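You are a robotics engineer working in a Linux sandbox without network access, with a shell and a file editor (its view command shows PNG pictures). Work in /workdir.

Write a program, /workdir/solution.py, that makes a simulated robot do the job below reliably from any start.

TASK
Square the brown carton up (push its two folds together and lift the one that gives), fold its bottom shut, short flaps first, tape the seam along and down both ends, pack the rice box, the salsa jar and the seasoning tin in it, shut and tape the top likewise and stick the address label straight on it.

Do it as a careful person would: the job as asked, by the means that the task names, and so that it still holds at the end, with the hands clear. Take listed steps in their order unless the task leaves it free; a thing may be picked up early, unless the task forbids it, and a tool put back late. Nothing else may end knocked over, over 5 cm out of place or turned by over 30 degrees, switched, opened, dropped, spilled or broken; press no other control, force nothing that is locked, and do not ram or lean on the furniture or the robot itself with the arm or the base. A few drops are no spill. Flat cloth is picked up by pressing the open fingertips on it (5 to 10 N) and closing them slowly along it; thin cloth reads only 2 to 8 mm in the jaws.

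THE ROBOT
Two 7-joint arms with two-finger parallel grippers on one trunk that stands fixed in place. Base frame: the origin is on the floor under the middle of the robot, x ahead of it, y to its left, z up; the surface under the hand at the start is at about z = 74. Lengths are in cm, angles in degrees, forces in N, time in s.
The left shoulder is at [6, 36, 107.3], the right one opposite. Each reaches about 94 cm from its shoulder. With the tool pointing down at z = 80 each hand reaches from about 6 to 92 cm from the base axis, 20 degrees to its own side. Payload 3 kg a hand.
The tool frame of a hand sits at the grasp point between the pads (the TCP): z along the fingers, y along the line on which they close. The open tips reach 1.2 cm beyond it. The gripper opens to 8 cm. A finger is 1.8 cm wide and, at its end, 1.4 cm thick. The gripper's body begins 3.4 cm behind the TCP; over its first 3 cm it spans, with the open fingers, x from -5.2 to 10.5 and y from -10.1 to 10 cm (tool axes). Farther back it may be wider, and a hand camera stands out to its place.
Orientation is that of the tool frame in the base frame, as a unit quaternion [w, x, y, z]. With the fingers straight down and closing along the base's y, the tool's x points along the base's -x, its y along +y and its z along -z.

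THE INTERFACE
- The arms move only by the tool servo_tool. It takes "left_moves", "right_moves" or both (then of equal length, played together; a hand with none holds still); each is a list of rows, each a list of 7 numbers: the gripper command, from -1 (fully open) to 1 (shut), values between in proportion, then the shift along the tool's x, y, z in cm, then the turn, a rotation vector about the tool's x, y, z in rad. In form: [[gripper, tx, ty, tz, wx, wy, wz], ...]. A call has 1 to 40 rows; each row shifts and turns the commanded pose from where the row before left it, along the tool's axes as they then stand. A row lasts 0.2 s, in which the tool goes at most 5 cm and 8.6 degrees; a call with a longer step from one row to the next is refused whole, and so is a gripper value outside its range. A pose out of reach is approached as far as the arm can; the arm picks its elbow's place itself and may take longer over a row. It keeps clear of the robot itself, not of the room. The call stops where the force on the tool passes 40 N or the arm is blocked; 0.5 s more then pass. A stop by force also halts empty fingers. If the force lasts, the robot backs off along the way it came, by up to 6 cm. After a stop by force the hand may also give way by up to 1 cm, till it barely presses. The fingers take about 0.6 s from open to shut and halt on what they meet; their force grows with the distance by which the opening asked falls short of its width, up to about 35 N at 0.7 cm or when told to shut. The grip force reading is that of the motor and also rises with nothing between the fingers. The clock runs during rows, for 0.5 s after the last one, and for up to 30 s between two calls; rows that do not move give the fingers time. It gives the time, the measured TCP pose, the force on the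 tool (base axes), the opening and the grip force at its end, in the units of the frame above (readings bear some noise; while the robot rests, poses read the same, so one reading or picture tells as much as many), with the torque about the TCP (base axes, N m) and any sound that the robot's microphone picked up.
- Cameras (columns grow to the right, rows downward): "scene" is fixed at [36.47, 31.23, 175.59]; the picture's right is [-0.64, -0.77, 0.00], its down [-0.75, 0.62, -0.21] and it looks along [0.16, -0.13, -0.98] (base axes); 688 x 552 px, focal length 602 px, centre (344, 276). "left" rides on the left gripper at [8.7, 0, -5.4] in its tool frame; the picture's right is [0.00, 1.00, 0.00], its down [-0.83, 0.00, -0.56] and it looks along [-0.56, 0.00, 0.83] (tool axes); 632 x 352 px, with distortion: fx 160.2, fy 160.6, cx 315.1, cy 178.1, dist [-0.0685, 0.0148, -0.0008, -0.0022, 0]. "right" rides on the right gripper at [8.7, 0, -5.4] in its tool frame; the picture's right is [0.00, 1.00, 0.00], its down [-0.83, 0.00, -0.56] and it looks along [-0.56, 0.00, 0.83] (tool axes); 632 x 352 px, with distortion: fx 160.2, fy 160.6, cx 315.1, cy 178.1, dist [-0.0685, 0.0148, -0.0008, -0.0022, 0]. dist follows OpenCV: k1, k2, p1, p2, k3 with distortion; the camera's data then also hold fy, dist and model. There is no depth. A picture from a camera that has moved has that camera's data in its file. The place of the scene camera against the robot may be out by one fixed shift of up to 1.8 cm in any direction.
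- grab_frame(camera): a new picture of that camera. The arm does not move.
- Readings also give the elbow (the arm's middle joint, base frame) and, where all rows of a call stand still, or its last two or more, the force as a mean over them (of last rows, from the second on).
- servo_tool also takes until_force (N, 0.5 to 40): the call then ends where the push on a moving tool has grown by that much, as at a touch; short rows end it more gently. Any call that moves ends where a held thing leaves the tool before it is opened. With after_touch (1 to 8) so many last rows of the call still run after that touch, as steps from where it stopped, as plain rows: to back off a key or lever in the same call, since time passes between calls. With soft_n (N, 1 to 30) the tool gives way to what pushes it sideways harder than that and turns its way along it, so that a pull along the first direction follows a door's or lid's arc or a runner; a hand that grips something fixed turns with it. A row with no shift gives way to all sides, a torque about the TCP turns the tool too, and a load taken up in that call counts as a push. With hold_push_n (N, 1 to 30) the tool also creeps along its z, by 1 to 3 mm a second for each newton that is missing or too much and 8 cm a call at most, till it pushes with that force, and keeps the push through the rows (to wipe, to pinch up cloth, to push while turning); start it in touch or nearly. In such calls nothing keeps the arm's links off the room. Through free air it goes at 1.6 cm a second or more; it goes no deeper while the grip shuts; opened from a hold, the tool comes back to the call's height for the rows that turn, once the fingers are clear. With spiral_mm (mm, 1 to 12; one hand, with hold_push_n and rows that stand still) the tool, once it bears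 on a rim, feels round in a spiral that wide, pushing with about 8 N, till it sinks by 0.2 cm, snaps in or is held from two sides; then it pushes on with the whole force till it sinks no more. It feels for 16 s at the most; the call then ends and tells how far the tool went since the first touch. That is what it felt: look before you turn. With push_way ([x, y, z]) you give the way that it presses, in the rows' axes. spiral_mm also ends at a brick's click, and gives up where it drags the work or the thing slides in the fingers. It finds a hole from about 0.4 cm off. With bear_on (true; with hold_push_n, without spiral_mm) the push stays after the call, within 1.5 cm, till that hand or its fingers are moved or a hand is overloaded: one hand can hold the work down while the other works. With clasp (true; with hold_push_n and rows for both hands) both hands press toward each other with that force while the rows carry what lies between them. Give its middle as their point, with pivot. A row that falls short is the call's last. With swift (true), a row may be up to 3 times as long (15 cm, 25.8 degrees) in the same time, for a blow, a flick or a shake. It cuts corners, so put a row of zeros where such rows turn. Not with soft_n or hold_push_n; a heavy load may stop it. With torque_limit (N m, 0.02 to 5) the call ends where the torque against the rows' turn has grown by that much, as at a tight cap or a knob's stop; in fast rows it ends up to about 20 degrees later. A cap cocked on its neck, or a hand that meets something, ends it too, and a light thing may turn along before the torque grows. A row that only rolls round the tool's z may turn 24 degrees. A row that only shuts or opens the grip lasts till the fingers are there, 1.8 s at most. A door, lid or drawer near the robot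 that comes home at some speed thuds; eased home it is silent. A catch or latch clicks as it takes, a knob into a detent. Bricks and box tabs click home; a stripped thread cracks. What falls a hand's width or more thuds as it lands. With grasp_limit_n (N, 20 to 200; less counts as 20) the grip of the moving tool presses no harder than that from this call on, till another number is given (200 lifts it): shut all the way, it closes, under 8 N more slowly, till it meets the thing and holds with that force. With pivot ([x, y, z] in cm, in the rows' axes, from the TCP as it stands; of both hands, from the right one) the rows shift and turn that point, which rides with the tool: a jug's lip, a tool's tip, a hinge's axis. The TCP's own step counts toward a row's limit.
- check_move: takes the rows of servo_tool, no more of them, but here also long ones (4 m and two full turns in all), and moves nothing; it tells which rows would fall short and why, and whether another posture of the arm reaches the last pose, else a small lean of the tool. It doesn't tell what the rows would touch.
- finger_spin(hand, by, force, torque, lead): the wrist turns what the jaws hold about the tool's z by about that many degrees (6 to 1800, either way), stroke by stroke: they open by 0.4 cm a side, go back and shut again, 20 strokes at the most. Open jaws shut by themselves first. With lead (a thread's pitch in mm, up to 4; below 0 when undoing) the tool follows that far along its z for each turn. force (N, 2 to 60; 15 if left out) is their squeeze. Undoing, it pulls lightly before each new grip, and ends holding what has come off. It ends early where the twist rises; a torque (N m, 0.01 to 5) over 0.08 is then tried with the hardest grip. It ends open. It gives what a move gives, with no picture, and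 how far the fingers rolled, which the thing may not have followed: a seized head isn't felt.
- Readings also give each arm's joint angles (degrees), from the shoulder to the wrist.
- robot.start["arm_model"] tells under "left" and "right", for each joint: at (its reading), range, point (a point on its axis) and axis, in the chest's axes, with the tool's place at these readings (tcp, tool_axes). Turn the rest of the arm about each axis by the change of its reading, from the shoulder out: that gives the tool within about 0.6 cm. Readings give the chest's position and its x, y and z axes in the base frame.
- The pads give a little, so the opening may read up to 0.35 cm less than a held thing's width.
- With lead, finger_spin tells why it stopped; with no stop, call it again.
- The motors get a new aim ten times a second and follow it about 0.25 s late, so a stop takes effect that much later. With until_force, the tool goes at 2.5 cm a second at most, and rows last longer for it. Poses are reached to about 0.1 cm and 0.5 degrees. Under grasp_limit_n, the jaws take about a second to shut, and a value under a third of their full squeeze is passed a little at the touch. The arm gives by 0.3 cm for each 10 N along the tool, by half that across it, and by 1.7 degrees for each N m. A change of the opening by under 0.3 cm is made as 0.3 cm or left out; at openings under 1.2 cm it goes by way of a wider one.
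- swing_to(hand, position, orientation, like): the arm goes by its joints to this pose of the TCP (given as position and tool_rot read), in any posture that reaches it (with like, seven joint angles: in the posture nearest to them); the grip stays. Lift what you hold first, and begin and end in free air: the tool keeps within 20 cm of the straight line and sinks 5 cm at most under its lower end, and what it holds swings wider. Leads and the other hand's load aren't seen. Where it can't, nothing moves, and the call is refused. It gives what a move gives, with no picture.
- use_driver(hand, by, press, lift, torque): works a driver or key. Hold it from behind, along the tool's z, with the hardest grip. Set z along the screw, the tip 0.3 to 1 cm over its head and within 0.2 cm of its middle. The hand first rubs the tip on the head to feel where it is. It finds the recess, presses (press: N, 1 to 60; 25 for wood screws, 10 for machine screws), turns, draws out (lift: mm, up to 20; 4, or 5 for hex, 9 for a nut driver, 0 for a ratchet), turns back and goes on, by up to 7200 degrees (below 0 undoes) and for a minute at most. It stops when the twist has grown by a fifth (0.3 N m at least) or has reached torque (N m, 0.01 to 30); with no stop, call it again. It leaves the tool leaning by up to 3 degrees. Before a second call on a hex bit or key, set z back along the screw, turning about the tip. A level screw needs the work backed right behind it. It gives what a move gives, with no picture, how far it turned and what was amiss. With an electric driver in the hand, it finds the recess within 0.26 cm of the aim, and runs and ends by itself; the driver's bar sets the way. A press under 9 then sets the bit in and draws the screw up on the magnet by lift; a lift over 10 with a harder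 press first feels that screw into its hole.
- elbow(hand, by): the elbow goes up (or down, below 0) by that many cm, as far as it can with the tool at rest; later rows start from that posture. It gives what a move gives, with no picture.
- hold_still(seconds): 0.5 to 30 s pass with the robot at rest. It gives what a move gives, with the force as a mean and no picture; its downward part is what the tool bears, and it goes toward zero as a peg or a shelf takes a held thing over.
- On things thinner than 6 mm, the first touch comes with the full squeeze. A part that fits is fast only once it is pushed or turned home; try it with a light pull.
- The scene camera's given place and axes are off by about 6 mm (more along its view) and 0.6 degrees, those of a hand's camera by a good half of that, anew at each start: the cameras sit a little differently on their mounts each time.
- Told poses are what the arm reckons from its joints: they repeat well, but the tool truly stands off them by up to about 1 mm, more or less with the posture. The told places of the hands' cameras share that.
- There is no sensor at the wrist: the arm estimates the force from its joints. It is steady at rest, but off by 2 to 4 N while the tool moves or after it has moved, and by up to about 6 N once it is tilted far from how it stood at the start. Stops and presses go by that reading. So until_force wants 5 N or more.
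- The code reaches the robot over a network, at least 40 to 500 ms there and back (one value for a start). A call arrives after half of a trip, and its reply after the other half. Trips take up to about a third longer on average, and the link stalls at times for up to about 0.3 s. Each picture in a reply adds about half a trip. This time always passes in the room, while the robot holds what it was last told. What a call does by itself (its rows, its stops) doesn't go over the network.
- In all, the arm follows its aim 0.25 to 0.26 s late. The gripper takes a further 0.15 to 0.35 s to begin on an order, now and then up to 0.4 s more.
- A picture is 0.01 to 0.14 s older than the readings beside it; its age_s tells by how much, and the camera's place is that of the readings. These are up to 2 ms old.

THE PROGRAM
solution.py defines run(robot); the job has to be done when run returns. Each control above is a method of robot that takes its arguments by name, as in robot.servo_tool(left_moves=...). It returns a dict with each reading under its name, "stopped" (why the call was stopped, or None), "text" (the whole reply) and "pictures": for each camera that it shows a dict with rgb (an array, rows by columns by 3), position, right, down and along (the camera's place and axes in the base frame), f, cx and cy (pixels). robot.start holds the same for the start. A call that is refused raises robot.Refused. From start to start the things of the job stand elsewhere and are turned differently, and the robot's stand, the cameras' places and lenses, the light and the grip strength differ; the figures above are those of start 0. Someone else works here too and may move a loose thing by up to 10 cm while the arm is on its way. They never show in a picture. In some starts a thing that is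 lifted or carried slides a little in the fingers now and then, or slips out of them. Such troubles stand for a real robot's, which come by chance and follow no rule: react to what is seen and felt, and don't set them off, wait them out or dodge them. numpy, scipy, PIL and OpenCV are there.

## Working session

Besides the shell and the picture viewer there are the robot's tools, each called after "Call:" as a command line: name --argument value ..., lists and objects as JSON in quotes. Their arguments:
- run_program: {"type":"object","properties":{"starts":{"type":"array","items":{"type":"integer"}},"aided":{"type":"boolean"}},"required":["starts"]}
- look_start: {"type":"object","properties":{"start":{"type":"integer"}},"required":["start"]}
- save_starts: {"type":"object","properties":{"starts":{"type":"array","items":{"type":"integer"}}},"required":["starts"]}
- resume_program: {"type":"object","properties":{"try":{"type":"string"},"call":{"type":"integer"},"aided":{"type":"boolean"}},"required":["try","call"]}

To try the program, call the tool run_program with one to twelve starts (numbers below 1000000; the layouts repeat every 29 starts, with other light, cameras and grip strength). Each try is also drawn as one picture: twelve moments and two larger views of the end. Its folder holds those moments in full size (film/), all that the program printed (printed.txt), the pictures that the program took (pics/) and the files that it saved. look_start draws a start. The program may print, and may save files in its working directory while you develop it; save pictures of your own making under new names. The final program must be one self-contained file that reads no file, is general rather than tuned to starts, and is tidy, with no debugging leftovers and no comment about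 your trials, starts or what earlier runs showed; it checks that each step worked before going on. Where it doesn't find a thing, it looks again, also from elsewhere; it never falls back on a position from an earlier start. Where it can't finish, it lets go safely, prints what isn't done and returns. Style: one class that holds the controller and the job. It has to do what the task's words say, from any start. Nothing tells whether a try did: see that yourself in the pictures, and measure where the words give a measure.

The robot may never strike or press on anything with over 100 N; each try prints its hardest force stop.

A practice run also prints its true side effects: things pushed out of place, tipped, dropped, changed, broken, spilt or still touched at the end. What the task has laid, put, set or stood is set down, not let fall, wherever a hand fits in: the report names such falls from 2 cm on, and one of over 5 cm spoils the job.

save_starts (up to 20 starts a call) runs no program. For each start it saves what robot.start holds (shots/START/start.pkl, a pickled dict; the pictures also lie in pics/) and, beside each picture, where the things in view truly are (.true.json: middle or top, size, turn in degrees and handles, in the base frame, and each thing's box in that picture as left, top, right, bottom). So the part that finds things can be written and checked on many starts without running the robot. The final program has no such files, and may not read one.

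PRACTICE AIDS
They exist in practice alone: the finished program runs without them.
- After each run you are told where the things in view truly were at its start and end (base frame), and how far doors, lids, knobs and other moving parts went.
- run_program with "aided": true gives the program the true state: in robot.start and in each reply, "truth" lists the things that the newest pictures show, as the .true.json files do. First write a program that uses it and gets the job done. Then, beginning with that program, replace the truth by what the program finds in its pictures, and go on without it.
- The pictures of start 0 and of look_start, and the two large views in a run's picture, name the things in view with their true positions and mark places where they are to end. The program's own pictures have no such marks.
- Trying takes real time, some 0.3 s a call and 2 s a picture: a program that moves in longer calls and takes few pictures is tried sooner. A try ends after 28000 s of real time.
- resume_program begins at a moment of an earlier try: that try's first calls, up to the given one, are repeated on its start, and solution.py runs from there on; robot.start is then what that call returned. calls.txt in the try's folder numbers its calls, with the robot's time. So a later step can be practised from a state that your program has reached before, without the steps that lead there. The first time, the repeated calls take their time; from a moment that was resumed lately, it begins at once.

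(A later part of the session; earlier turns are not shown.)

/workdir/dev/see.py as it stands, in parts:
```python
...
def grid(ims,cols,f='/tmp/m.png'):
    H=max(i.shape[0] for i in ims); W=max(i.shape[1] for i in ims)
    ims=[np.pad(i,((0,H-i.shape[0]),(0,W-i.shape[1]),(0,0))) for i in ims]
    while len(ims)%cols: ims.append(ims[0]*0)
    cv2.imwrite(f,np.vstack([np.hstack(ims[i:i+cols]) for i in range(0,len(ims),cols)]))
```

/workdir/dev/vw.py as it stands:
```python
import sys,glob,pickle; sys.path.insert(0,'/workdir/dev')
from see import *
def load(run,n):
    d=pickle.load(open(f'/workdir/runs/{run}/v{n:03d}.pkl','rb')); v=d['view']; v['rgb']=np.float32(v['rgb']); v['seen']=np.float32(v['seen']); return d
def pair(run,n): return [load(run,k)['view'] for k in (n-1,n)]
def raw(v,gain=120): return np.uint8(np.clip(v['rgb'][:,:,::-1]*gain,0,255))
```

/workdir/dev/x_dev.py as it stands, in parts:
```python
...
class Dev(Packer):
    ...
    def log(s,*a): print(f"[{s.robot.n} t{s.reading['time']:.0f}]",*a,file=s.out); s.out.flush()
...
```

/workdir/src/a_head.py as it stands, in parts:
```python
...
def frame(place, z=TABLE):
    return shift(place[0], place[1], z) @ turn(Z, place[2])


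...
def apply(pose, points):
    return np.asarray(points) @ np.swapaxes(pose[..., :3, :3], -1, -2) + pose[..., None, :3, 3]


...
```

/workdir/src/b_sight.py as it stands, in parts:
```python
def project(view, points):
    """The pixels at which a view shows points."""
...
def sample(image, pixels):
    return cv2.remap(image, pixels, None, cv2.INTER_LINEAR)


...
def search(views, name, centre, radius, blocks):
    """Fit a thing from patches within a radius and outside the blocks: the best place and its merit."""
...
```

Call:
run_program --starts '[0,3,22,9,19,26]' --aided true

```text
start 0: the program ran to its end; ended at 968 s after 570 calls; force stops 0; side effects: none; picture: runs/058_start0/film.png
truly, at the start (base frame, cm): rice box middle [39.5, 56.7, 77.6], turned 18.0 degrees; brown carton inside top [42.0, 24.0, 82.3], turned -90.0 degrees; salsa jar middle [36.0, -9.8, 77.5], turned -90.0 degrees; seasoning tin middle [43.1, 47.5, 77.7], turned 86.0 degrees; address label middle [57.0, 53.0, 81.5], turned -90.0 degrees; brown carton back top flap middle [55.6, 8.0, 75.1], turned to 0.0 degrees (shut 90.0, open 0.0); brown carton back wall middle [46.5, 8.0, 75.1], turned to 178.0 degrees (shut 90.0, open 0.0); brown carton back bottom flap middle [37.4, 8.0, 75.1], turned to 0.0 degrees (shut 90.0, open 0.0); red tape gun middle [50.4, -18.1, 76.9], turned 10.0 degrees; label feeder middle [59.6, 53.0, 77.7], turned -90.0 degrees; brown carton front top flap middle [55.6, 24.0, 74.2], turned to 0.0 degrees (shut 90.0, open 0.0); brown carton left top flap middle [55.2, 27.5, 74.8], turned to 0.0 degrees (shut 90.0, open 0.0); brown carton left bottom flap middle [37.7, 27.5, 74.8], turned to 0.0 degrees (shut 90.0, open 0.0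); brown carton left wall middle [46.5, 27.5, 74.8], turned to 2.0 degrees (shut 90.0, open 0.0); brown carton front bottom flap middle [37.4, 24.0, 74.2], turned to 0.0 degrees (shut 90.0, open 0.0); leaflet middle [87.9, 16.0, 87.3], turned -90.0 degrees
truly, at the end (base frame, cm): brown carton middle [46.0, 23.6, 79.2], turned 12.0 degrees; address label middle [46.9, 19.6, 84.5], turned -78.0 degrees; brown carton back top flap middle [48.5, 11.6, 84.3], turned to 89.8 degrees (shut 90.0, open 0.0); brown carton front top flap middle [46.9, 19.6, 84.3], turned to 90.0 degrees (shut 90.0, open 0.0); brown carton left top flap middle [40.2, 14.0, 83.9], turned to 89.7 degrees (shut 90.0, open 0.0); brown carton back wall middle [49.3, 7.6, 79.2], turned to 89.7 degrees (shut 90.0, open 0.0); brown carton right top flap middle [55.1, 17.2, 83.9], turned to 89.7 degrees (shut 90.0, open 0.0); red tape gun middle [50.6, -17.4, 76.9], turned 9.0 degrees; brown carton left wall middle [36.2, 13.2, 79.2], turned to 90.3 degrees (shut 90.0, open 0.0); brown carton right wall middle [59.1, 18.0, 79.2], turned to 90.3 degrees (shut 90.0, open 0.0); label feeder middle [59.7, 53.0, 77.7], turned -90.0 degrees
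truly, parts that move: brown carton back top flap turns from 90 (shut) to 0 (open) degrees: 0 at the start, -42.2 to 90.1 on the way, 89.8 at the end; brown carton back wall turns from 90 (shut) to 0 (open) degrees: 178 at the start, 45 to 178 on the way, 89.7 at the end; brown carton back bottom flap turns from 90 (shut) to 0 (open) degrees: 0 at the start, 0 to 90.3 on the way, 90 at the end; brown carton front top flap turns from 90 (shut) to 0 (open) degrees: 0 at the start, -42.6 to 90 on the way, 90 at the end; brown carton left top flap turns from 90 (shut) to 0 (open) degrees: 0 at the start, -82.6 to 92.9 on the way, 89.7 at the end; brown carton left bottom flap turns from 90 (shut) to 0 (open) degrees: 0 at the start, 0 to 162.4 on the way, 89.7 at the end; brown carton left wall turns from 90 (shut) to 0 (open) degrees: 2 at the start, 2 to 135 on the way, 90.3 at the end; brown carton front bottom flap turns from 90 (shut) to 0 (open) degrees: 0 at the start, 0 to 90.3 on the way, 90 at the end
all done
4@142:notdone | 11@368:it is out of reach | 11@376:notdone | 11@376:it is out of reach | 11@384:notdone

start 3: the program ran to its end; ended at 406 s after 223 calls; force stops 0; side effects: none; picture: runs/058_start3/film.png
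truly, at the start (base frame, cm): brown carton middle [71.5, 24.0, 74.2], turned -90.0 degrees; rice box middle [68.6, 59.7, 77.6], turned 41.0 degrees; brown carton inside top [67.0, 24.0, 82.3], turned -90.0 degrees; salsa jar middle [61.0, -9.8, 77.5], turned -90.0 degrees; seasoning tin middle [59.7, 42.1, 77.7], turned -154.0 degrees; address label middle [82.0, 53.0, 81.5], turned -90.0 degrees; tortilla warmer middle [13.5, 73.5, 77.0], turned 0.0 degrees; brown carton back bottom flap middle [62.4, 8.0, 75.1], turned to 0.0 degrees (shut 90.0, open 0.0); brown carton right bottom flap middle [62.8, 4.5, 74.5], turned to -0.0 degrees (shut 90.0, open 0.0); brown carton back wall middle [71.5, 8.0, 75.1], turned to 178.0 degrees (shut 90.0, open 0.0); handle holder middle [16.5, 91.0, 74.9], turned 0.0 degrees; brown carton back top flap middle [80.6, 8.0, 75.1], turned to 0.0 degrees (shut 90.0, open 0.0); brown carton front bottom flap middle [62.4, 24.0, 74.2], turned to 0.0 degrees (shut 90.0, open 0.0); warming stone middle [5.0, 93.5, 74.9], turned 90.0 degrees; red tape gun middle [75.4, -18.1, 76.9], turned 10.0 degrees; brown carton left bottom flap middle [62.8, 27.5, 74.8], turned to 0.0 degrees (shut 90.0, open 0.0)
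truly, at the end (base frame, cm): brown carton middle [61.6, 16.6, 87.1], turned -177.0 degrees; rice box middle [68.6, 59.7, 77.6], turned 41.0 degrees; brown carton inside top [62.0, 8.4, 91.6], turned -177.0 degrees; salsa jar middle [61.0, -9.8, 77.5], turned -90.0 degrees; seasoning tin middle [59.7, 42.1, 77.7], turned -154.0 degrees; address label middle [82.0, 53.0, 81.5], turned -90.0 degrees; brown carton front bottom flap middle [61.7, 13.3, 94.6], turned to 53.3 degrees (shut 90.0, open 0.0); brown carton back bottom flap middle [61.6, 3.5, 94.6], turned to 53.3 degrees (shut 90.0, open 0.0); brown carton right bottom flap middle [54.1, 7.8, 91.9], turned to 89.4 degrees (shut 90.0, open 0.0); brown carton back wall middle [61.8, 0.2, 87.1], turned to 92.4 degrees (shut 90.0, open 0.0); brown carton left bottom flap middle [69.3, 8.9, 91.9], turned to 89.6 degrees (shut 90.0, open 0.0); brown carton right wall middle [50.0, 7.8, 87.1], turned to 87.6 degrees (shut 90.0, open 0.0); brown carton front top flap middle [61.6, 16.4, 78.0], turned to 1.9 degrees (shut 90.0, open 0.0); brown carton back top flap middle [61.8, 0.2, 78.0], turned to 0.2 degrees (shut 90.0, open 0.0); brown carton right top flap middle [50.0, 7.8, 78.4], turned to 0.0 degrees (shut 90.0, open 0.0); red tape gun middle [75.9, -16.5, 76.9], turned 10.0 degrees
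truly, parts that move: brown carton back bottom flap turns from 90 (shut) to 0 (open) degrees: 0 at the start, 0 to 90.3 on the way, 53.3 at the end; brown carton right bottom flap turns from 90 (shut) to 0 (open) degrees: -0 at the start, -0 to 159.3 on the way, 89.4 at the end; brown carton back wall turns from 90 (shut) to 0 (open) degrees: 178 at the start, 45 to 178 on the way, 92.4 at the end; brown carton back top flap turns from 90 (shut) to 0 (open) degrees: 0 at the start, 0 to 3.7 on the way, 0.2 at the end; brown carton front bottom flap turns from 90 (shut) to 0 (open) degrees: 0 at the start, 0 to 90.3 on the way, 53.3 at the end; brown carton left bottom flap turns from 90 (shut) to 0 (open) degrees: 0 at the start, 0 to 163 on the way, 89.6 at the end; brown carton left wall turns from 90 (shut) to 0 (open) degrees: 2 at the start, 2 to 135 on the way, 87.6 at the end; brown carton left top flap turns from 90 (shut) to 0 (open) degrees: 0 at the start, 0 to 0 on the way, 0 at the end
FAILED 4 tape its bottom it is out of reach
4@127:notdone | 4@140:it is out of reach | 4@157:notdone | 4@171:it is out of reach | 4@189:notdone | 4@205:it is out of reach | 4@223:notdone

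start 22: the program ran to its end; ended at 902 s after 541 calls; force stops 0; side effects: none; picture: runs/058_start22/film.png
truly, at the start (base frame, cm): rice box middle [45.4, 45.2, 77.6], turned 130.0 degrees; brown carton inside top [52.0, 19.0, 82.3], turned -90.0 degrees; salsa jar middle [46.0, -14.8, 77.5], turned -90.0 degrees; seasoning tin middle [64.6, 37.7, 77.7], turned -99.0 degrees; address label middle [67.0, 48.0, 81.5], turned -90.0 degrees; brown carton back wall middle [56.5, 3.0, 75.1], turned to 178.0 degrees (shut 90.0, open 0.0); brown carton back bottom flap middle [47.4, 3.0, 75.1], turned to 0.0 degrees (shut 90.0, open 0.0); brown carton back top flap middle [65.6, 3.0, 75.1], turned to 0.0 degrees (shut 90.0, open 0.0); brown carton left bottom flap middle [47.7, 22.5, 74.8], turned to 0.0 degrees (shut 90.0, open 0.0); red tape gun middle [60.4, -23.1, 76.9], turned 10.0 degrees; brown carton front bottom flap middle [47.4, 19.0, 74.2], turned to 0.0 degrees (shut 90.0, open 0.0); brown carton left wall middle [56.5, 22.5, 74.8], turned to 2.0 degrees (shut 90.0, open 0.0); brown carton front top flap middle [65.6, 19.0, 74.2], turned to 0.0 degrees (shut 90.0, open 0.0); brown carton left top flap middle [65.2, 22.5, 74.8], turned to 0.0 degrees (shut 90.0, open 0.0)
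truly, at the end (base frame, cm): brown carton middle [47.3, 21.3, 79.2], turned 13.0 degrees; address label middle [48.2, 17.1, 84.5], turned -77.0 degrees; brown carton front top flap middle [48.2, 17.3, 84.3], turned to 90.0 degrees (shut 90.0, open 0.0); brown carton back top flap middle [50.0, 9.3, 84.3], turned to 89.9 degrees (shut 90.0, open 0.0); brown carton left top flap middle [41.7, 11.7, 83.9], turned to 89.7 degrees (shut 90.0, open 0.0); brown carton back wall middle [50.9, 5.3, 79.2], turned to 90.2 degrees (shut 90.0, open 0.0); brown carton right top flap middle [56.5, 15.0, 83.9], turned to 89.7 degrees (shut 90.0, open 0.0); brown carton left wall middle [37.7, 10.8, 79.2], turned to 89.8 degrees (shut 90.0, open 0.0); red tape gun middle [60.7, -23.4, 76.9], turned 12.0 degrees
truly, parts that move: brown carton back wall turns from 90 (shut) to 0 (open) degrees: 178 at the start, 45 to 178 on the way, 90.2 at the end; brown carton back bottom flap turns from 90 (shut) to 0 (open) degrees: 0 at the start, 0 to 90.3 on the way, 90 at the end; brown carton back top flap turns from 90 (shut) to 0 (open) degrees: 0 at the start, -42.7 to 90.3 on the way, 89.9 at the end; brown carton left bottom flap turns from 90 (shut) to 0 (open) degrees: 0 at the start, 0 to 162.9 on the way, 89.7 at the end; brown carton front bottom flap turns from 90 (shut) to 0 (open) degrees: 0 at the start, 0 to 90.3 on the way, 90 at the end; brown carton left wall turns from 90 (shut) to 0 (open) degrees: 2 at the start, 2 to 135 on the way, 89.8 at the end; brown carton front top flap turns from 90 (shut) to 0 (open) degrees: 0 at the start, -42.9 to 90.3 on the way, 90 at the end; brown carton left top flap turns from 90 (shut) to 0 (open) degrees: 0 at the start, -83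 to 92.7 on the way, 89.7 at the end
all done
12@370:notdone

start 9: the program ran to its end; ended at 1080 s after 639 calls; force stops 0; side effects: none; picture: runs/058_start9/film.png
truly, at the start (base frame, cm): brown carton middle [46.9, 19.6, 74.2], turned -96.0 degrees; rice box middle [46.5, 50.6, 77.6], turned -14.0 degrees; brown carton inside top [42.5, 20.1, 82.3], turned -96.0 degrees; salsa jar middle [36.3, -13.8, 77.5], turned -67.0 degrees; seasoning tin middle [50.5, 38.5, 77.7], turned 91.0 degrees; address label middle [63.8, 37.6, 81.5], turned -102.0 degrees; brown carton back top flap middle [54.2, 2.8, 75.1], turned to 0.0 degrees (shut 90.0, open 0.0); brown carton right top flap middle [53.5, -0.7, 74.5], turned to -0.0 degrees (shut 90.0, open 0.0); leaflet middle [87.0, 6.8, 87.3], turned -93.0 degrees; brown carton left bottom flap middle [38.6, 24.1, 74.8], turned to 0.0 degrees (shut 90.0, open 0.0); brown carton back wall middle [45.2, 3.8, 75.1], turned to 178.0 degrees (shut 90.0, open 0.0); brown carton front top flap middle [56.0, 18.7, 74.2], turned to 0.0 degrees (shut 90.0, open 0.0); brown carton right wall middle [44.8, 0.2, 74.5], turned to 2.0 degrees (shut 90.0, open 0.0); brown carton left top flap middle [56.0, 22.2, 74.8], turned to 0.0 degrees (shut 90.0, open 0.0); brown carton left wall middle [47.3, 23.1, 74.8], turned to 2.0 degrees (shut 90.0, open 0.0); label feeder middle [66.4, 37.1, 77.7], turned -102.0 degrees
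truly, at the end (base frame, cm): brown carton middle [50.7, 19.5, 79.2], turned 7.0 degrees; rice box middle [55.9, 13.4, 78.3], turned 97.0 degrees; brown carton inside top [51.7, 11.4, 74.8], turned 7.0 degrees; salsa jar middle [47.5, 7.6, 78.2], turned -149.0 degrees; seasoning tin middle [50.5, 38.5, 77.7], turned 91.0 degrees; address label middle [63.8, 37.6, 81.5], turned -102.0 degrees; brown carton front top flap middle [50.5, 20.8, 88.2], turned to -18.9 degrees (shut 90.0, open 0.0); brown carton back top flap middle [53.0, 2.0, 88.2], turned to -18.8 degrees (shut 90.0, open 0.0); brown carton left top flap middle [37.5, 9.5, 86.9], turned to -42.0 degrees (shut 90.0, open 0.0); brown carton back wall middle [52.8, 3.3, 79.2], turned to 90.0 degrees (shut 90.0, open 0.0); brown carton right top flap middle [65.9, 13.3, 87.0], turned to -40.3 degrees (shut 90.0, open 0.0); red tape gun middle [58.1, -19.6, 76.9], turned 16.0 degrees; brown carton left wall middle [40.2, 9.9, 79.2], turned to 90.0 degrees (shut 90.0, open 0.0); label feeder middle [66.4, 37.1, 77.7], turned -102.0 degrees; brown carton right wall middle [63.3, 12.9, 79.2], turned to 90.0 degrees (shut 90.0, open 0.0); brown carton front bottom flap middle [51.2, 15.5, 74.2], turned to 90.1 degrees (shut 90.0, open 0.0)
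truly, parts that move: brown carton back top flap turns from 90 (shut) to 0 (open) degrees: 0 at the start, -42.3 to 12.1 on the way, -18.8 at the end; brown carton right top flap turns from 90 (shut) to 0 (open) degrees: -0 at the start, -80.4 to -0 on the way, -40.3 at the end; brown carton left bottom flap turns from 90 (shut) to 0 (open) degrees: 0 at the start, 0 to 162 on the way, 89.8 at the end; brown carton back wall turns from 90 (shut) to 0 (open) degrees: 178 at the start, 45 to 178 on the way, 90 at the end; brown carton front top flap turns from 90 (shut) to 0 (open) degrees: 0 at the start, -42.9 to 11.1 on the way, -18.9 at the end; brown carton right wall turns from 90 (shut) to 0 (open) degrees: 2 at the start, 2 to 135 on the way, 90 at the end; brown carton left top flap turns from 90 (shut) to 0 (open) degrees: 0 at the start, -83.9 to 0.1 on the way, -42 at the end; brown carton left wall turns from 90 (shut) to 0 (open) degrees: 2 at the start, 2 to 135 on the way, 90 at the end
FAILED 10 pack the tin the tin could not be grasped
4@145:notdone | 10@402:the tin could not be grasped | 10@410:notdone | 10@479:the tin could not be grasped | 10@486:notdone | 10@554:the tin could not be grasped | 10@561:notdone | 10@628:the tin could not be grasped

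start 19: the program ran to its end; ended at 1013 s after 569 calls; force stops 0; side effects: none; picture: runs/058_start19/film.png
truly, at the start (base frame, cm): brown carton middle [57.6, 15.2, 74.2], turned -64.0 degrees; rice box middle [50.6, 52.5, 77.6], turned 3.0 degrees; brown carton inside top [53.6, 13.3, 82.3], turned -64.0 degrees; salsa jar middle [45.8, -14.1, 77.5], turned -83.0 degrees; seasoning tin middle [44.8, 38.7, 77.7], turned -62.0 degrees; address label middle [71.3, 48.8, 81.5], turned -70.0 degrees; brown carton back bottom flap middle [56.2, -3.2, 75.1], turned to 0.0 degrees (shut 90.0, open 0.0); brown carton front bottom flap middle [49.3, 11.2, 74.2], turned to 0.0 degrees (shut 90.0, open 0.0); brown carton left bottom flap middle [48.2, 14.6, 74.8], turned to 0.0 degrees (shut 90.0, open 0.0); brown carton back wall middle [64.5, 0.8, 75.1], turned to 178.0 degrees (shut 90.0, open 0.0); label feeder middle [73.8, 49.7, 77.7], turned -70.0 degrees; brown carton left wall middle [56.1, 18.3, 74.8], turned to 2.0 degrees (shut 90.0, open 0.0)
truly, at the end (base frame, cm): brown carton middle [47.9, 23.5, 79.2], turned 13.0 degrees; address label middle [48.8, 19.4, 84.5], turned -78.0 degrees; brown carton front top flap middle [48.8, 19.5, 84.3], turned to 90.0 degrees (shut 90.0, open 0.0); brown carton back top flap middle [50.5, 11.4, 84.3], turned to 89.9 degrees (shut 90.0, open 0.0); brown carton left top flap middle [42.2, 13.8, 83.9], turned to 89.7 degrees (shut 90.0, open 0.0); brown carton back wall middle [51.4, 7.5, 79.2], turned to 89.9 degrees (shut 90.0, open 0.0); brown carton right top flap middle [57.1, 17.1, 83.9], turned to 89.7 degrees (shut 90.0, open 0.0); brown carton left wall middle [38.3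, 12.9, 79.2], turned to 90.1 degrees (shut 90.0, open 0.0); brown carton right wall middle [61.1, 18.0, 79.2], turned to 90.1 degrees (shut 90.0, open 0.0); red tape gun middle [69.2, -18.6, 76.9], turned 4.0 degrees
truly, parts that move: brown carton back bottom flap turns from 90 (shut) to 0 (open) degrees: 0 at the start, 0 to 90.3 on the way, 90 at the end; brown carton front bottom flap turns from 90 (shut) to 0 (open) degrees: 0 at the start, 0 to 90.3 on the way, 90 at the end; brown carton left bottom flap turns from 90 (shut) to 0 (open) degrees: 0 at the start, -0.1 to 164.8 on the way, 89.7 at the end; brown carton back wall turns from 90 (shut) to 0 (open) degrees: 178 at the start, 45 to 178 on the way, 89.9 at the end; brown carton left wall turns from 90 (shut) to 0 (open) degrees: 2 at the start, 2 to 135 on the way, 90.1 at the end; brown carton left top flap turns from 90 (shut) to 0 (open) degrees: 0 at the start, -81.2 to 95.5 on the way, 89.7 at the end; brown carton front top flap turns from 90 (shut) to 0 (open) degrees: 0 at the start, -42.3 to 90.2 on the way, 90 at the end; brown carton back top flap turns from 90 (shut) to 0 (open) degrees: 0 at the start, -41.6 to 90.3 on the way, 89.9 at the end
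all done
4@151:notdone

start 26: the program ran to its end; ended at 260 s after 63 calls; force stops 0; side effects: none; picture: runs/058_start26/film.png
truly, at the start (base frame, cm): rice box middle [48.1, 52.9, 77.6], turned -84.0 degrees; brown carton inside top [57.9, 25.5, 82.3], turned -96.0 degrees; salsa jar middle [39.7, -4.8, 77.5], turned 30.0 degrees; seasoning tin middle [42.4, 31.6, 77.7], turned -136.0 degrees; address label middle [59.8, 47.0, 81.5], turned -98.0 degrees; label feeder middle [62.4, 46.7, 77.7], turned -98.0 degrees; brown carton back bottom flap middle [51.5, 10.1, 75.1], turned to 0.0 degrees (shut 90.0, open 0.0); brown carton left bottom flap middle [54.1, 29.5, 74.8], turned to 0.0 degrees (shut 90.0, open 0.0); brown carton back wall middle [60.6, 9.1, 75.1], turned to 178.0 degrees (shut 90.0, open 0.0); brown carton front bottom flap middle [53.3, 26.0, 74.2], turned to 0.0 degrees (shut 90.0, open 0.0); brown carton left wall middle [62.8, 28.5, 74.8], turned to 2.0 degrees (shut 90.0, open 0.0); brown carton back top flap middle [69.6, 8.1, 75.1], turned to 0.0 degrees (shut 90.0, open 0.0)
truly, at the end (base frame, cm): brown carton middle [62.7, 26.2, 85.7], turned -96.0 degrees; rice box middle [48.1, 52.9, 77.6], turned -84.0 degrees; salsa jar middle [39.7, -4.8, 77.5], turned 30.0 degrees; seasoning tin middle [42.4, 31.6, 77.7], turned -136.0 degrees; address label middle [59.8, 47.0, 81.5], turned -98.0 degrees; brown carton left bottom flap middle [53.2, 20.4, 97.4], turned to 0.0 degrees (shut 90.0, open 0.0); brown carton left wall middle [61.9, 19.5, 97.4], turned to 82.9 degrees (shut 90.0, open 0.0); brown carton left top flap middle [70.6, 18.5, 97.4], turned to 0.0 degrees (shut 90.0, open 0.0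); brown carton front bottom flap middle [53.6, 27.2, 85.7], turned to 0.0 degrees (shut 90.0, open 0.0); brown carton back bottom flap middle [51.8, 10.9, 85.8], turned to 0.0 degrees (shut 90.0, open 0.0); brown carton front top flap middle [71.7, 25.2, 85.7], turned to 0.1 degrees (shut 90.0, open 0.0); brown carton back wall middle [60.8, 9.9, 85.8], turned to 97.1 degrees (shut 90.0, open 0.0); label feeder middle [62.4, 46.7, 77.7], turned -98.0 degrees; brown carton back top flap middle [69.9, 8.9, 85.8], turned to 0.0 degrees (shut 90.0, open 0.0)
truly, parts that move: brown carton back bottom flap turns from 90 (shut) to 0 (open) degrees: 0 at the start, 0 to 0 on the way, 0 at the end; brown carton left bottom flap turns from 90 (shut) to 0 (open) degrees: 0 at the start, 0 to 0 on the way, 0 at the end; brown carton back wall turns from 90 (shut) to 0 (open) degrees: 178 at the start, 45 to 178 on the way, 97.1 at the end; brown carton front bottom flap turns from 90 (shut) to 0 (open) degrees: 0 at the start, 0 to 0 on the way, 0 at the end; brown carton left wall turns from 90 (shut) to 0 (open) degrees: 2 at the start, 2 to 135 on the way, 82.9 at the end; brown carton back top flap turns from 90 (shut) to 0 (open) degrees: 0 at the start, 0 to 0 on the way, 0 at the end; brown carton left top flap turns from 90 (shut) to 0 (open) degrees: 0 at the start, 0 to 0 on the way, 0 at the end; brown carton front top flap turns from 90 (shut) to 0 (open) degrees: 0 at the start, 0 to 0.1 on the way, 0.1 at the end
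FAILED 2 stand it on its top there is no room for it within reach
2@31:there is no room for it within reach | 2@39:notdone | 2@39:there is no room for it within reach | 2@47:notdone | 2@47:there is no room for it within reach | 2@55:notdone | 2@55:there is no room for it within reach | 2@63:notdone
```

```bash
cd /workdir; for r in 0 22 9 19 3; do echo == $r; grep "tape?\|snap\|STEP 4\|STEP 12\|felt.*-4\.\|END" runs/058_start$r/log.txt | sed 's/  */ /g' | cut -c1-80 | tr '\n' ';'; echo; done; dev/lg 058_start19 4 5 | head -42
```

```text
== 0
[62 t145] STEP 4 tape its bottom;[112 t233] >> heard: snap ;[127 t257] tape? [-10. 18.3] True;[133 t266] tape? [-11.8 16.3] True;[142 t278] tape? [11.8 16.3] False;[197 t374] >> heard: snap ;[214 t399] tape? [-10. 18.3] True;[220 t406] tape? [-11.8 16.3] True;[228 t419] tape? [11.8 16.3] True;[400 t710] STEP 12 tape its top;[447 t792] felt [1.2 0.3 0. ] [-4.6 -0.3 0.8];[448 t794] >> heard: rip, snap, rip ;[449 t797] >> heard: snap ;[465 t820] tape? [-10. 10.6] True;[472 t831] tape? [-11.8 8.6] True;[479 t842] tape? [11.8 8.6] True;[570 t968] END real 1038;
== 22
[60 t134] STEP 4 tape its bottom;[109 t220] >> heard: snap ;[124 t242] tape? [-10. 18.3] True;[130 t250] tape? [-11.8 16.3] True;[137 t258] tape? [11.8 16.3] True;[293 t528] STEP 12 tape its top;[339 t608] >> heard: rip, snap, rip ;[340 t611] >> heard: snap ;[356 t633] tape? [-10. 10.6] True;[362 t642] tape? [-11.8 8.6] True;[370 t651] tape? [11.8 8.6] False;[397 t694] >> heard: rip, snap, rip, snap, rip, snap, rip ;[398 t695] >> heard: snap, rip ;[399 t697] >> heard: snap, rip ;[419 t735] felt [1.4 0.3 0. ] [-4.5 -1.8 -1.2];[420 t738] >> heard: rip, snap, rip ;[421 t740] >> heard: snap ;[437 t763] tape? [-10. 10.6] True;[443 t771] tape? [-11.8 8.6] True;[451 t780] tape? [11.8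 8.6] True;[541 t902] END real 975;
== 9
[64 t192] STEP 4 tape its bottom;[115 t293] >> heard: snap ;[132 t320] tape? [-10. 18.3] True;[138 t329] tape? [-11.8 16.3] True;[145 t339] tape? [11.8 16.3] False;[195 t440] >> heard: snap ;[212 t467] tape? [-10. 18.3] True;[218 t476] tape? [-11.8 16.3] True;[225 t486] tape? [11.8 16.3] True;[636 t1079] END real 1133;
== 19
[78 t169] STEP 4 tape its bottom;[123 t254] >> heard: snap ;[138 t279] tape? [-10. 18.3] True;[144 t288] tape? [-11.8 16.3] True;[151 t297] tape? [11.8 16.3] False;[200 t389] >> heard: snap ;[215 t414] tape? [-10. 18.3] True;[221 t423] tape? [-11.8 16.3] True;[228 t432] tape? [11.8 16.3] True;[380 t728] STEP 12 tape its top;[409 t778] >> heard: rip, snap, rip ;[411 t781] >> heard: snap, rip ;[430 t822] >> heard: rip, snap, rip ;[431 t825] >> heard: snap ;[449 t852] tape? [-10. 10.6] True;[455 t861] tape? [-11.8 8.6] True;[462 t872] tape? [11.8 8.6] True;[546 t992] felt [ 0. 0. -0.8] [-4.1 0.5 9.7];[564 t1012] END real 1124;
== 3
[67 t170] STEP 4 tape its bottom;[110 t246] felt [1. 0. 0.] [-4.7 0. -0.2];[127 t272] tape? [-10. 18.3] False;[157 t312] tape? [-10. 18.3] False;[189 t356] tape? [-10. 18.3] False;[223 t405] tape? [-10. 18.3] False;[223 t405] END real 462;
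[78 t169] STEP 4 tape its bottom
[78 t169] chose ['right', ([-1. , 0. , 0. , -4. , -1.7, 2.6]), 2.2] 0s
[83 t177] mv r [64.7 -20.2 86.5] F[1.1 0.4 -1.7] w4.6
[84 t177] see gun [69. -18.2 3.2] 0.71 moved [0.4 0.1 0.] err [0.14, 0.01] 0.2
[85 t179] mv r [64.7 -20.2 81.5] F[0.8 1.1 -2.1] w4.6
[86 t179] see gun [69. -18. 3.] 0.67 moved [0.3 0.3 -0.3] err [0.07, 0.16] -0.0
[87 t182] mv r [64.7 -20.2 76.5] F[0.7 0.8 1.1] w4.6
[88 t184] mv r [64.7 -20.2 76.5] F[-0.5 0.2 0.1] w2.19
[89 t186] mv r [64.7 -20.2 78.5] F[0.4 0.5 -6.2] w2.19
[92 t192] swing left [-80. 62. 133. 153. -81. 78. 89.] off 0.0
[93 t196] swing right [41. 27. -17. 87. 108. 69. 65.] off 1.0
[96 t199] mv l [41.4 13.5 100.7] F[2.6 2.3 -1.5] w8.0 r [68.5 13.6 120.4] F[-1.5 2.1 -6.] w2.19
[97 t201] mv l [41.4 13.4 95.] F[2.5 3.7 8.6] w7.98
[98 t203] mv l [41.5 13.4 93.8] F[1.3 3.5 16.7] w7.9
[99 t205] mv r [67.2 13.6 105.4] F[0.2 1. -6.3] w2.19
[104 t210] felt [-1. -0. 0.] [3.9 0.5 0.2]
[105 t213] mv r [66.4 13.5 109.8] F[3.8 0.7 -6.1] w2.19
[106 t216] mv r [64.2 13.5 112.4] F[0.7 1.4 -6.4] w2.19
[109 t220] >> heard: rip 
[109 t220] felt [0. 0. -0.6] [-0.3 0.3 7.4]
[110 t224] >> heard: rip, rip, rip 
[110 t224] mv r [51. 13.5 112.] F[0.6 1.1 2.7] w2.19
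[111 t227] mv l [47.4 31.5 102.8] F[0.2 1.8 0.5] w8.0
[112 t233] >> heard: rip, rip 
[112 t233] mv r [29.9 13.4 105.9] F[-0.3 1.4 -0.6] w2.19
[113 t236] mv l [57.4 13.5 95.3] F[1.9 0.9 0.2] w8.0
[114 t238] mv l [57.4 13.5 93.6] F[-0.4 1.1 6.2] w8.0
[115 t240] >> heard: rip 
[115 t240] mv r [25.5 13.4 105.9] F[2.1 1.7 1.2] w2.19
[116 t244] mv r [23. 13.4 103.8] F[-0.5 1.1 -4.8] w2.19
[120 t248] >> heard: rip 
[121 t249] felt [1. 0. 0.] [-5.7 0.8 0.3]
[122 t251] >> heard: rip 
[122 t251] mv r [23.9 13.4 98.2] F[-4.5 2.9 -5.8] w2.2
[123 t254] >> heard: snap 
[123 t254] mv r [20.5 13.4 103.1] F[-0.7 1.5 -6.4] w2.19
[124 t257] mv l [57. 23.6 107.8] F[0.5 0.7 1.5] w8.0 r [20.4 13.4 114.1] F[0.2 1. -6.3] w2.19
[128 t266] mv r [64.7 -20.2 79.] F[0. 0.7 -5.] w2.19
[129 t269] mv r [64.8 -20.2 76.5] F[-0.1 0.4 -3.7] w2.19
[131 t272] mv r [64.7 -20.2 76.7] F[-0.3 1.2 -1.3] w4.59
[138 t279] see bottom taped [50.2 13.5 0.4] 0.82 moved [0.2 0. 0.2] [50.4, 21.9, 87.1] yaw -179.0 tilt 90 baB90 baT1 baW90 frB90 frT1 leB90 leW90 riB90 riW90
[138 t279] tape? [-10. 18.3] True
```

```bash
cd /workdir; cat > /tmp/z.py <<'E'
from vw import *
ims=[]
for run,n,top in (('058_start0',142,18.3),('058_start9',145,18.3),('058_start19',151,18.3),('058_start22',137,18.3),('058_start22',370,10.5),('058_start3',127,18.3)):
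    d=load(run,n); v=d['view']; P=frame(d['places']['carton']); im=np.ascontiguousarray(raw(v,150))
    px=project(v,apply(P,[(11.8,y,top-z) for y in(-5,0,5) for z in(2,3.5)])); c=px.mean(0).astype(int)
    if run=='058_start3': c=np.array([300,130])
    c=np.clip(c,100,(530,250)); im=cv2.resize(im[c[1]-100:c[1]+100,c[0]-100:c[0]+100],None,fx=2.1,fy=2.1,interpolation=cv2.INTER_CUBIC)
    for p in px: cv2.circle(im,tuple(((p-c+100)*2.1).astype(int)),2,(255,0,0))
    ims.append(im)
grid(ims,3)
E
dev/py /tmp/z.py; dev/lg 058_start3 4 | sed -n '1,60p' | grep -v "mv r \[7"
```

```text
[67 t170] STEP 4 tape its bottom
[67 t170] chose ['right', ([-1. , 0. , 0. , -4. , -1.7, 2.6]), 2.2] 0s
[73 t178] see gun [75.6 -18. 10.3] 0.69 moved [0.3 -0.3 0.3] err [0.18, 0.12] 0.3
[75 t179] see gun [75.4 -17.9 10.3] 0.64 moved [0.1 -0.2 0.3] err [-0.04, 0.2] 0.3
[81 t192] swing left [-65. 40. 114. 132. -81. 62. 87.] off 1.0
[84 t198] mv l [52.9 6.4 100.7] F[-0.2 -0.7 -0.9] w8.0 r [80. 6.8 120.3] F[1.4 -0.1 -5.1] w2.21
[85 t200] mv l [52.9 6.3 95.] F[-1.1 -1.1 9.1] w7.94
[86 t202] mv l [53. 6.3 93.8] F[-3.7 0.9 16.3] w7.78
[92 t209] felt [-1. -0. 0.] [4. -1. -0.3]
[98 t218] felt [0. 0. -0.8] [0.4 0.1 8.1]
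[99 t222] mv r [62.5 6.5 111.7] F[2.6 -1.4 4.] w2.21
[100 t225] mv l [58.7 24.5 102.6] F[0.5 -1.1 -1.] w8.0
[101 t231] mv r [41.4 6.2 105.7] F[2. 0.4 0.4] w2.21
[102 t234] mv l [69. 6.7 95.2] F[0. 1.8 1.4] w8.0
[103 t236] mv l [69. 6.7 93.6] F[0.1 2.2 8.9] w7.94
[104 t238] mv r [37.1 6.2 105.6] F[1.6 -0.9 1.4] w2.21
[105 t241] mv r [34.6 6.2 103.6] F[0.8 0.5 -4.5] w2.21
[110 t246] felt [1. 0. 0.] [-4.7 0. -0.2]
[111 t248] mv r [35.5 6.2 97.8] F[-1.6 0. -4.8] w2.24
[112 t251] mv r [32. 6.2 102.8] F[0.6 0.9 -7.] w2.24
[113 t253] mv l [68.4 16.6 107.6] F[0.4 0.6 -0.4] w8.0 r [32. 6.2 113.8] F[0.5 -0.3 -6.3] w2.24
[127 t272] see bottom taped [61.6 8.5 2.] 0.83 moved [0.1 1.9 1.3] [61.6, 16.6, 87.1] yaw -177.0 tilt 90 baB53 baW92 frB53 frT2 leB90 leW88 riB89 riW88
[127 t272] tape? [-10. 18.3] False
[127 t272] NOT DONE
[127 t272] chose ['right', ([-1. , 0. , 0. , -4. , -1.7, 2.6]), 2.2] 0s
[133 t279] see gun [75.5 -17.6 10.] 0.69 moved [0.2 -0.1 0.5] err [0.15, 0.23] 0.0
[135 t281] see gun [75.4 -17.5 10.1] 0.65 moved [0. -0.1 0.7] err [-0.0, 0.26] 0.1
[140 t291] TROUBLE RuntimeError('it is out of reach') ['tape', 'enter']
 l [36.2 42.1 115.1] F[1 0.4 -0.3] q[-116 78 137 143 -44 106 38.] | r [62.3 -22 112.1] F[-0.6 1.7 -4.8] q[-48 9 66 106 -9 71 11.] gap 47.8 15 10
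[143 t296] swing right [-12. 4. 27. 107. -2. 70. 6.] off 2.0
[157 t312] see bottom taped [61.6 8.5 2.] 0.86 moved [-0.1 0. 0.] [61.6, 16.6, 87.1] yaw -177.0 tilt 90 baB53 baW92 frB53 frT2 leB90 leW88 riB89 riW88
[157 t312] tape? [-10. 18.3] False
[157 t312] NOT DONE
[157 t312] chose ['right', ([-1. , 0. , 0. , -4. , -1.7, 2.6]), 2.2] 0s
[158 t316] swing left [-142. 60. 146. 146. -29. 89. 20.] off 4.0
[164 t322] see gun [75.6 -17.3 9.6] 0.68 moved [0.3 -0.2 0.] err [0.21, 0.12] 0.6
[166 t323] see gun [75.4 -17.3 9.6] 0.64 moved [0.1 -0.2 0.] err [0.03, 0.12] 0.6
```

View /tmp/m.png

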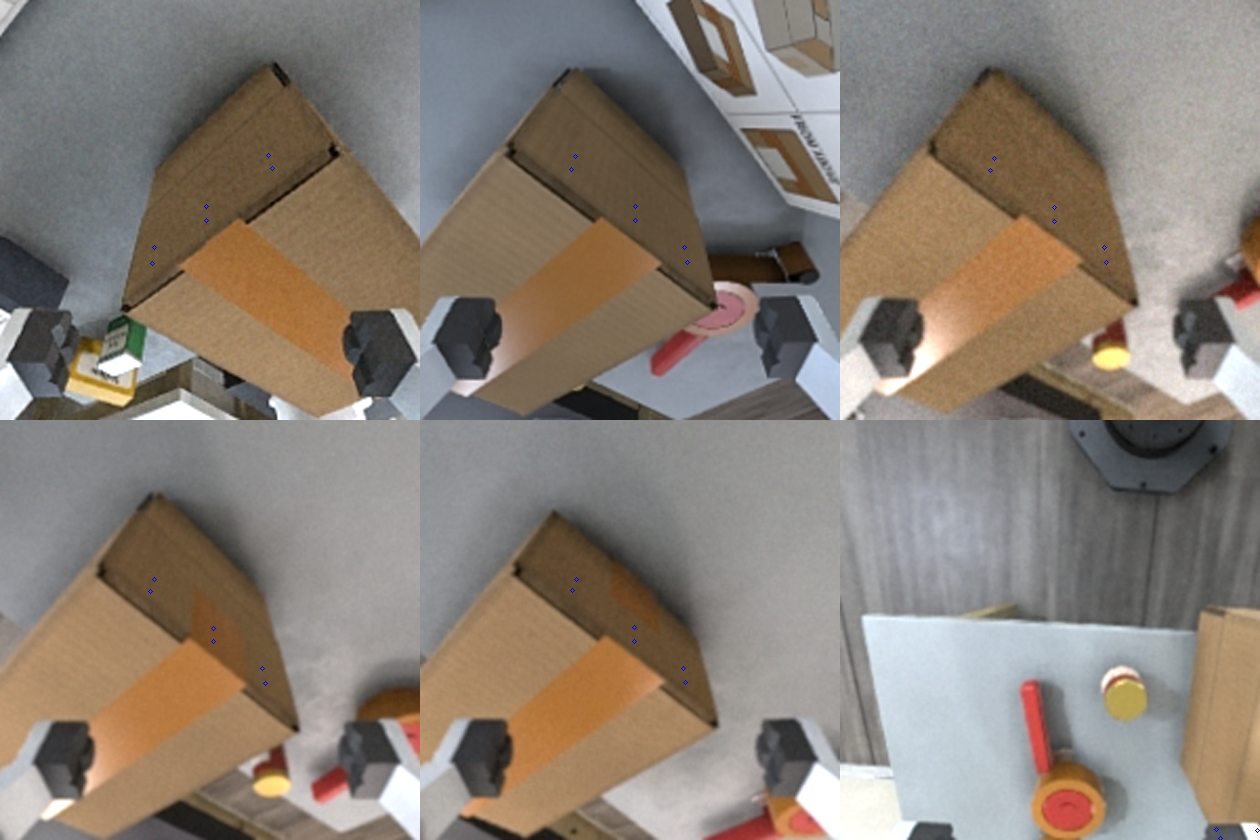

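```bash
cd /workdir; cat > /tmp/tp.py <<'E'
import re,sys,glob
for r in sys.argv[1:]:
    L=[re.sub(r'\s+',' ',l).replace('[ ','[').replace(' ]',']') for l in open(f'runs/{r}/log.txt')]
    for i,l in enumerate(L):
        if re.search(r'felt \[-',l):
            out=[]
            for m in L[i-4:i+9]:
                n=m.split()[0][1:]
                if 'heard' in m: out.append(n+':'+m.split('heard: ')[1].replace(', ','+').strip())
                elif 'felt' in m: out.append(m[m.index('felt'):].strip())
                elif 'mv r' in m: out.append(re.search(r'F\[.*',m)[0].strip())
            print(r[-7:],' '.join(out[:10])[:260])
E
python /tmp/tp.py 053_start0 058_start0 058_start22 058_start9 058_start19 058_start3; dev/lg 058_start3 2 4 | grep see; cat > /tmp/z.py <<'E'
from vw import *
ims=[]
for run,n,top,e in (('058_start19',462,10.5,1),('058_start19',455,10.5,-1),('058_start22',451,10.5,1),('058_start0',479,10.5,1),('058_start0',472,10.5,-1),('058_start0',228,18.3,1)):
    d=load(run,n); v=d['view']; P=frame(d['places']['carton'])
    ys,zs=np.meshgrid(np.arange(-9,9,1/23),np.arange(top+1,top-11,-1/23))
    im=np.uint8(np.clip(sample(v['rgb'],project(v,apply(P,np.dstack([0*ys+e*11.8,ys,zs]))))[:,:,::-1]*210,0,255)).copy()
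    for k in range(0,11): cv2.line(im,(0,23*(k+1)),(15+10*(k%5==0),23*(k+1)),(255,0,0))
    ims.append(im)
grid(ims,3)
E
dev/py /tmp/z.py
```

```text
_start0 F[0.4 -0.3 -3.3] w2.19 74:rip'] felt [-1.4 -0.1 0.] [3.6 -1. -2.] 75:rip'] F[3.7 -1.1 -4.5] w2.19 F[0.2 -0.8 -2.3] w2.19 82:rip'] felt [0. 0. -1.2] [0.8 0.6 8.1] 83:rip+rip+rip'] F[2.4 -0.4 5.5] w2.19
_start0 F[-0.6 -2.3 -2.5] w2.19 felt [-1.2 -0.1 0.] [4. 0.9 -0.4] F[4.8 0. -4.3] w2.19 F[-0.4 -1.1 -3.1] w2.19 97:rip felt [0. 0. -1.] [2. 1. 7.7] 98:rip+rip+rip F[1.2 -1.1 5.7] w2.19 100:rip+rip
_start0 F[0.4 -0.3 -3.1] w2.19 173:rip felt [-1.6 -0.1 0.] [4.3 -0.6 0.2] 175:rip F[3.9 -0.7 -3.9] w2.2 F[1. -1.7 -2.9] w2.19 180:rip felt [0. 0. -1.] [0.2 0.3 10.5] 182:rip+rip+rip F[0.6 -0.3 8.8] w2.19
_start0 F[0.5 -1.5 -2.3] w2.19 427:rip felt [-1.4 -0.3 0.] [3.5 2. 0.2] 428:rip F[2.8 0.4 -1.6] w2.19 F[1.2 -0.9 -2.8] w2.19 434:rip felt [0. 0. -1.] [-0.8 1.8 7.7] 435:rip+rip+rip F[0.5 -2.7 5.] w2.19
start22 F[1.9 -1.7 -2.4] w2.18 86:rip felt [-1.2 -0. 0.] [4.7 -0.4 1.5] 88:rip F[4.1 -2.1 -3.3] w2.21 F[1.1 -2.2 -3.9] w2.18 93:rip felt [0. 0. -0.8] [-0.5 -0.1 6.4] 94:rip+rip F[1.7 -3.2 6.6] w2.18
start22 F[-0.9 -2.5 -1.8] w2.18 felt [-0.8 -0.2 0.] [4.6 0.3 -0.2] F[3.3 0. -3.3] w2.18 F[-0.8 -3.6 -2.6] w2.18 325:rip felt [0. 0. -1.] [0.7 2.8 10.1] 327:rip+rip+rip F[0.2 -3. 5.7] w2.18 329:rip+rip
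start22 F[1.2 -2.6 -2.7] w2.18 397:rip+snap+rip+snap+rip+snap+rip 398:snap+rip felt [-1.4 -0.3 0.] [4.4 1.4 -0.1] 399:snap+rip F[4.3 -1. -2.7] w2.21 F[1.5 -1.2 -2.8] w2.18 404:rip felt [0. 0. -1.] [0.7 -0.6 8.2] 406:rip+rip+rip
_start9 F[0.5 1.7 -8.3] w2.2 felt [-1.4 0. 0.] [4.2 -0.9 -1.8] F[4.7 0. -8.5] w2.2 F[2.4 1.2 -8.7] w2.2 100:rip felt [0. 0. -1.] [-0.7 -1.1 8.] 101:rip+rip+rip F[2.2 -0.4 2.] w2.2 103:rip+rip
_start9 F[0.6 0.7 -8.] w2.2 174:rip felt [-1.4 -0. 0.] [4.3 0.1 -0.2] 175:rip F[5. -0.5 -8.8] w2.2 F[1.3 0.4 -8.5] w2.2 181:rip felt [0. 0. -1.] [0.5 -1.2 7.] 182:rip+rip+rip F[0.8 0.3 0.9] w2.2
start19 F[0.2 1. -6.3] w2.19 felt [-1. -0. 0.] [3.9 0.5 0.2] F[3.8 0.7 -6.1] w2.19 F[0.7 1.4 -6.4] w2.19 109:rip felt [0. 0. -0.6] [-0.3 0.3 7.4] 110:rip+rip+rip F[0.6 1.1 2.7] w2.19 112:rip+rip
start19 F[1.1 1.4 -6.6] w2.19 felt [-1.4 -0. 0.] [4. 0.6 1.4] 180:rip F[4.2 2.1 -7.2] w2.2 F[1.8 1.9 -5.6] w2.19 184:rip felt [0. 0. -0.8] [-1.3 0.3 7.8] 186:rip+rip+rip F[1.8 1. 2.4] w2.19
start19 F[0.7 1.3 -7.] w2.19 409:rip+snap+rip felt [-1.4 -0.3 0.] [3.7 1.8 0.9] 411:snap+rip F[4.4 2. -7.7] w2.19 F[-0.1 0.4 -5.9] w2.19 416:rip felt [0. 0. -0.8] [0.3 1.3 7.3] 417:rip+rip+rip F[1.2 2.2 2.3] w2.19
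_start3 F[1.1 0.1 -6.2] w2.21 felt [-1. -0. 0.] [4. -1. -0.3] F[3.7 -0.3 -7.1] w2.21 F[1.3 0.7 -4.9] w2.21 felt [0. 0. -0.8] [0.4 0.1 8.1] F[2.6 -1.4 4.] w2.21 F[2. 0.4 0.4] w2.21
[52 t138] see tube [62.4 6.4 0.] 0.84 moved [0.4 0.4 0.] [62.6, 14.2, 87.1] yaw 180.0 tilt 90 baT2 baW90 leW90 riW90
[67 t170] see bottom folded [61.5 6.5 0.7] 0.87 moved [-0.9 0.1 0.7] [62.3, 14.6, 87.1] yaw 180.0 tilt 90 baB46 baT1 baW92 frB46 frT1 leB89 leW88 riB89 riW88
```

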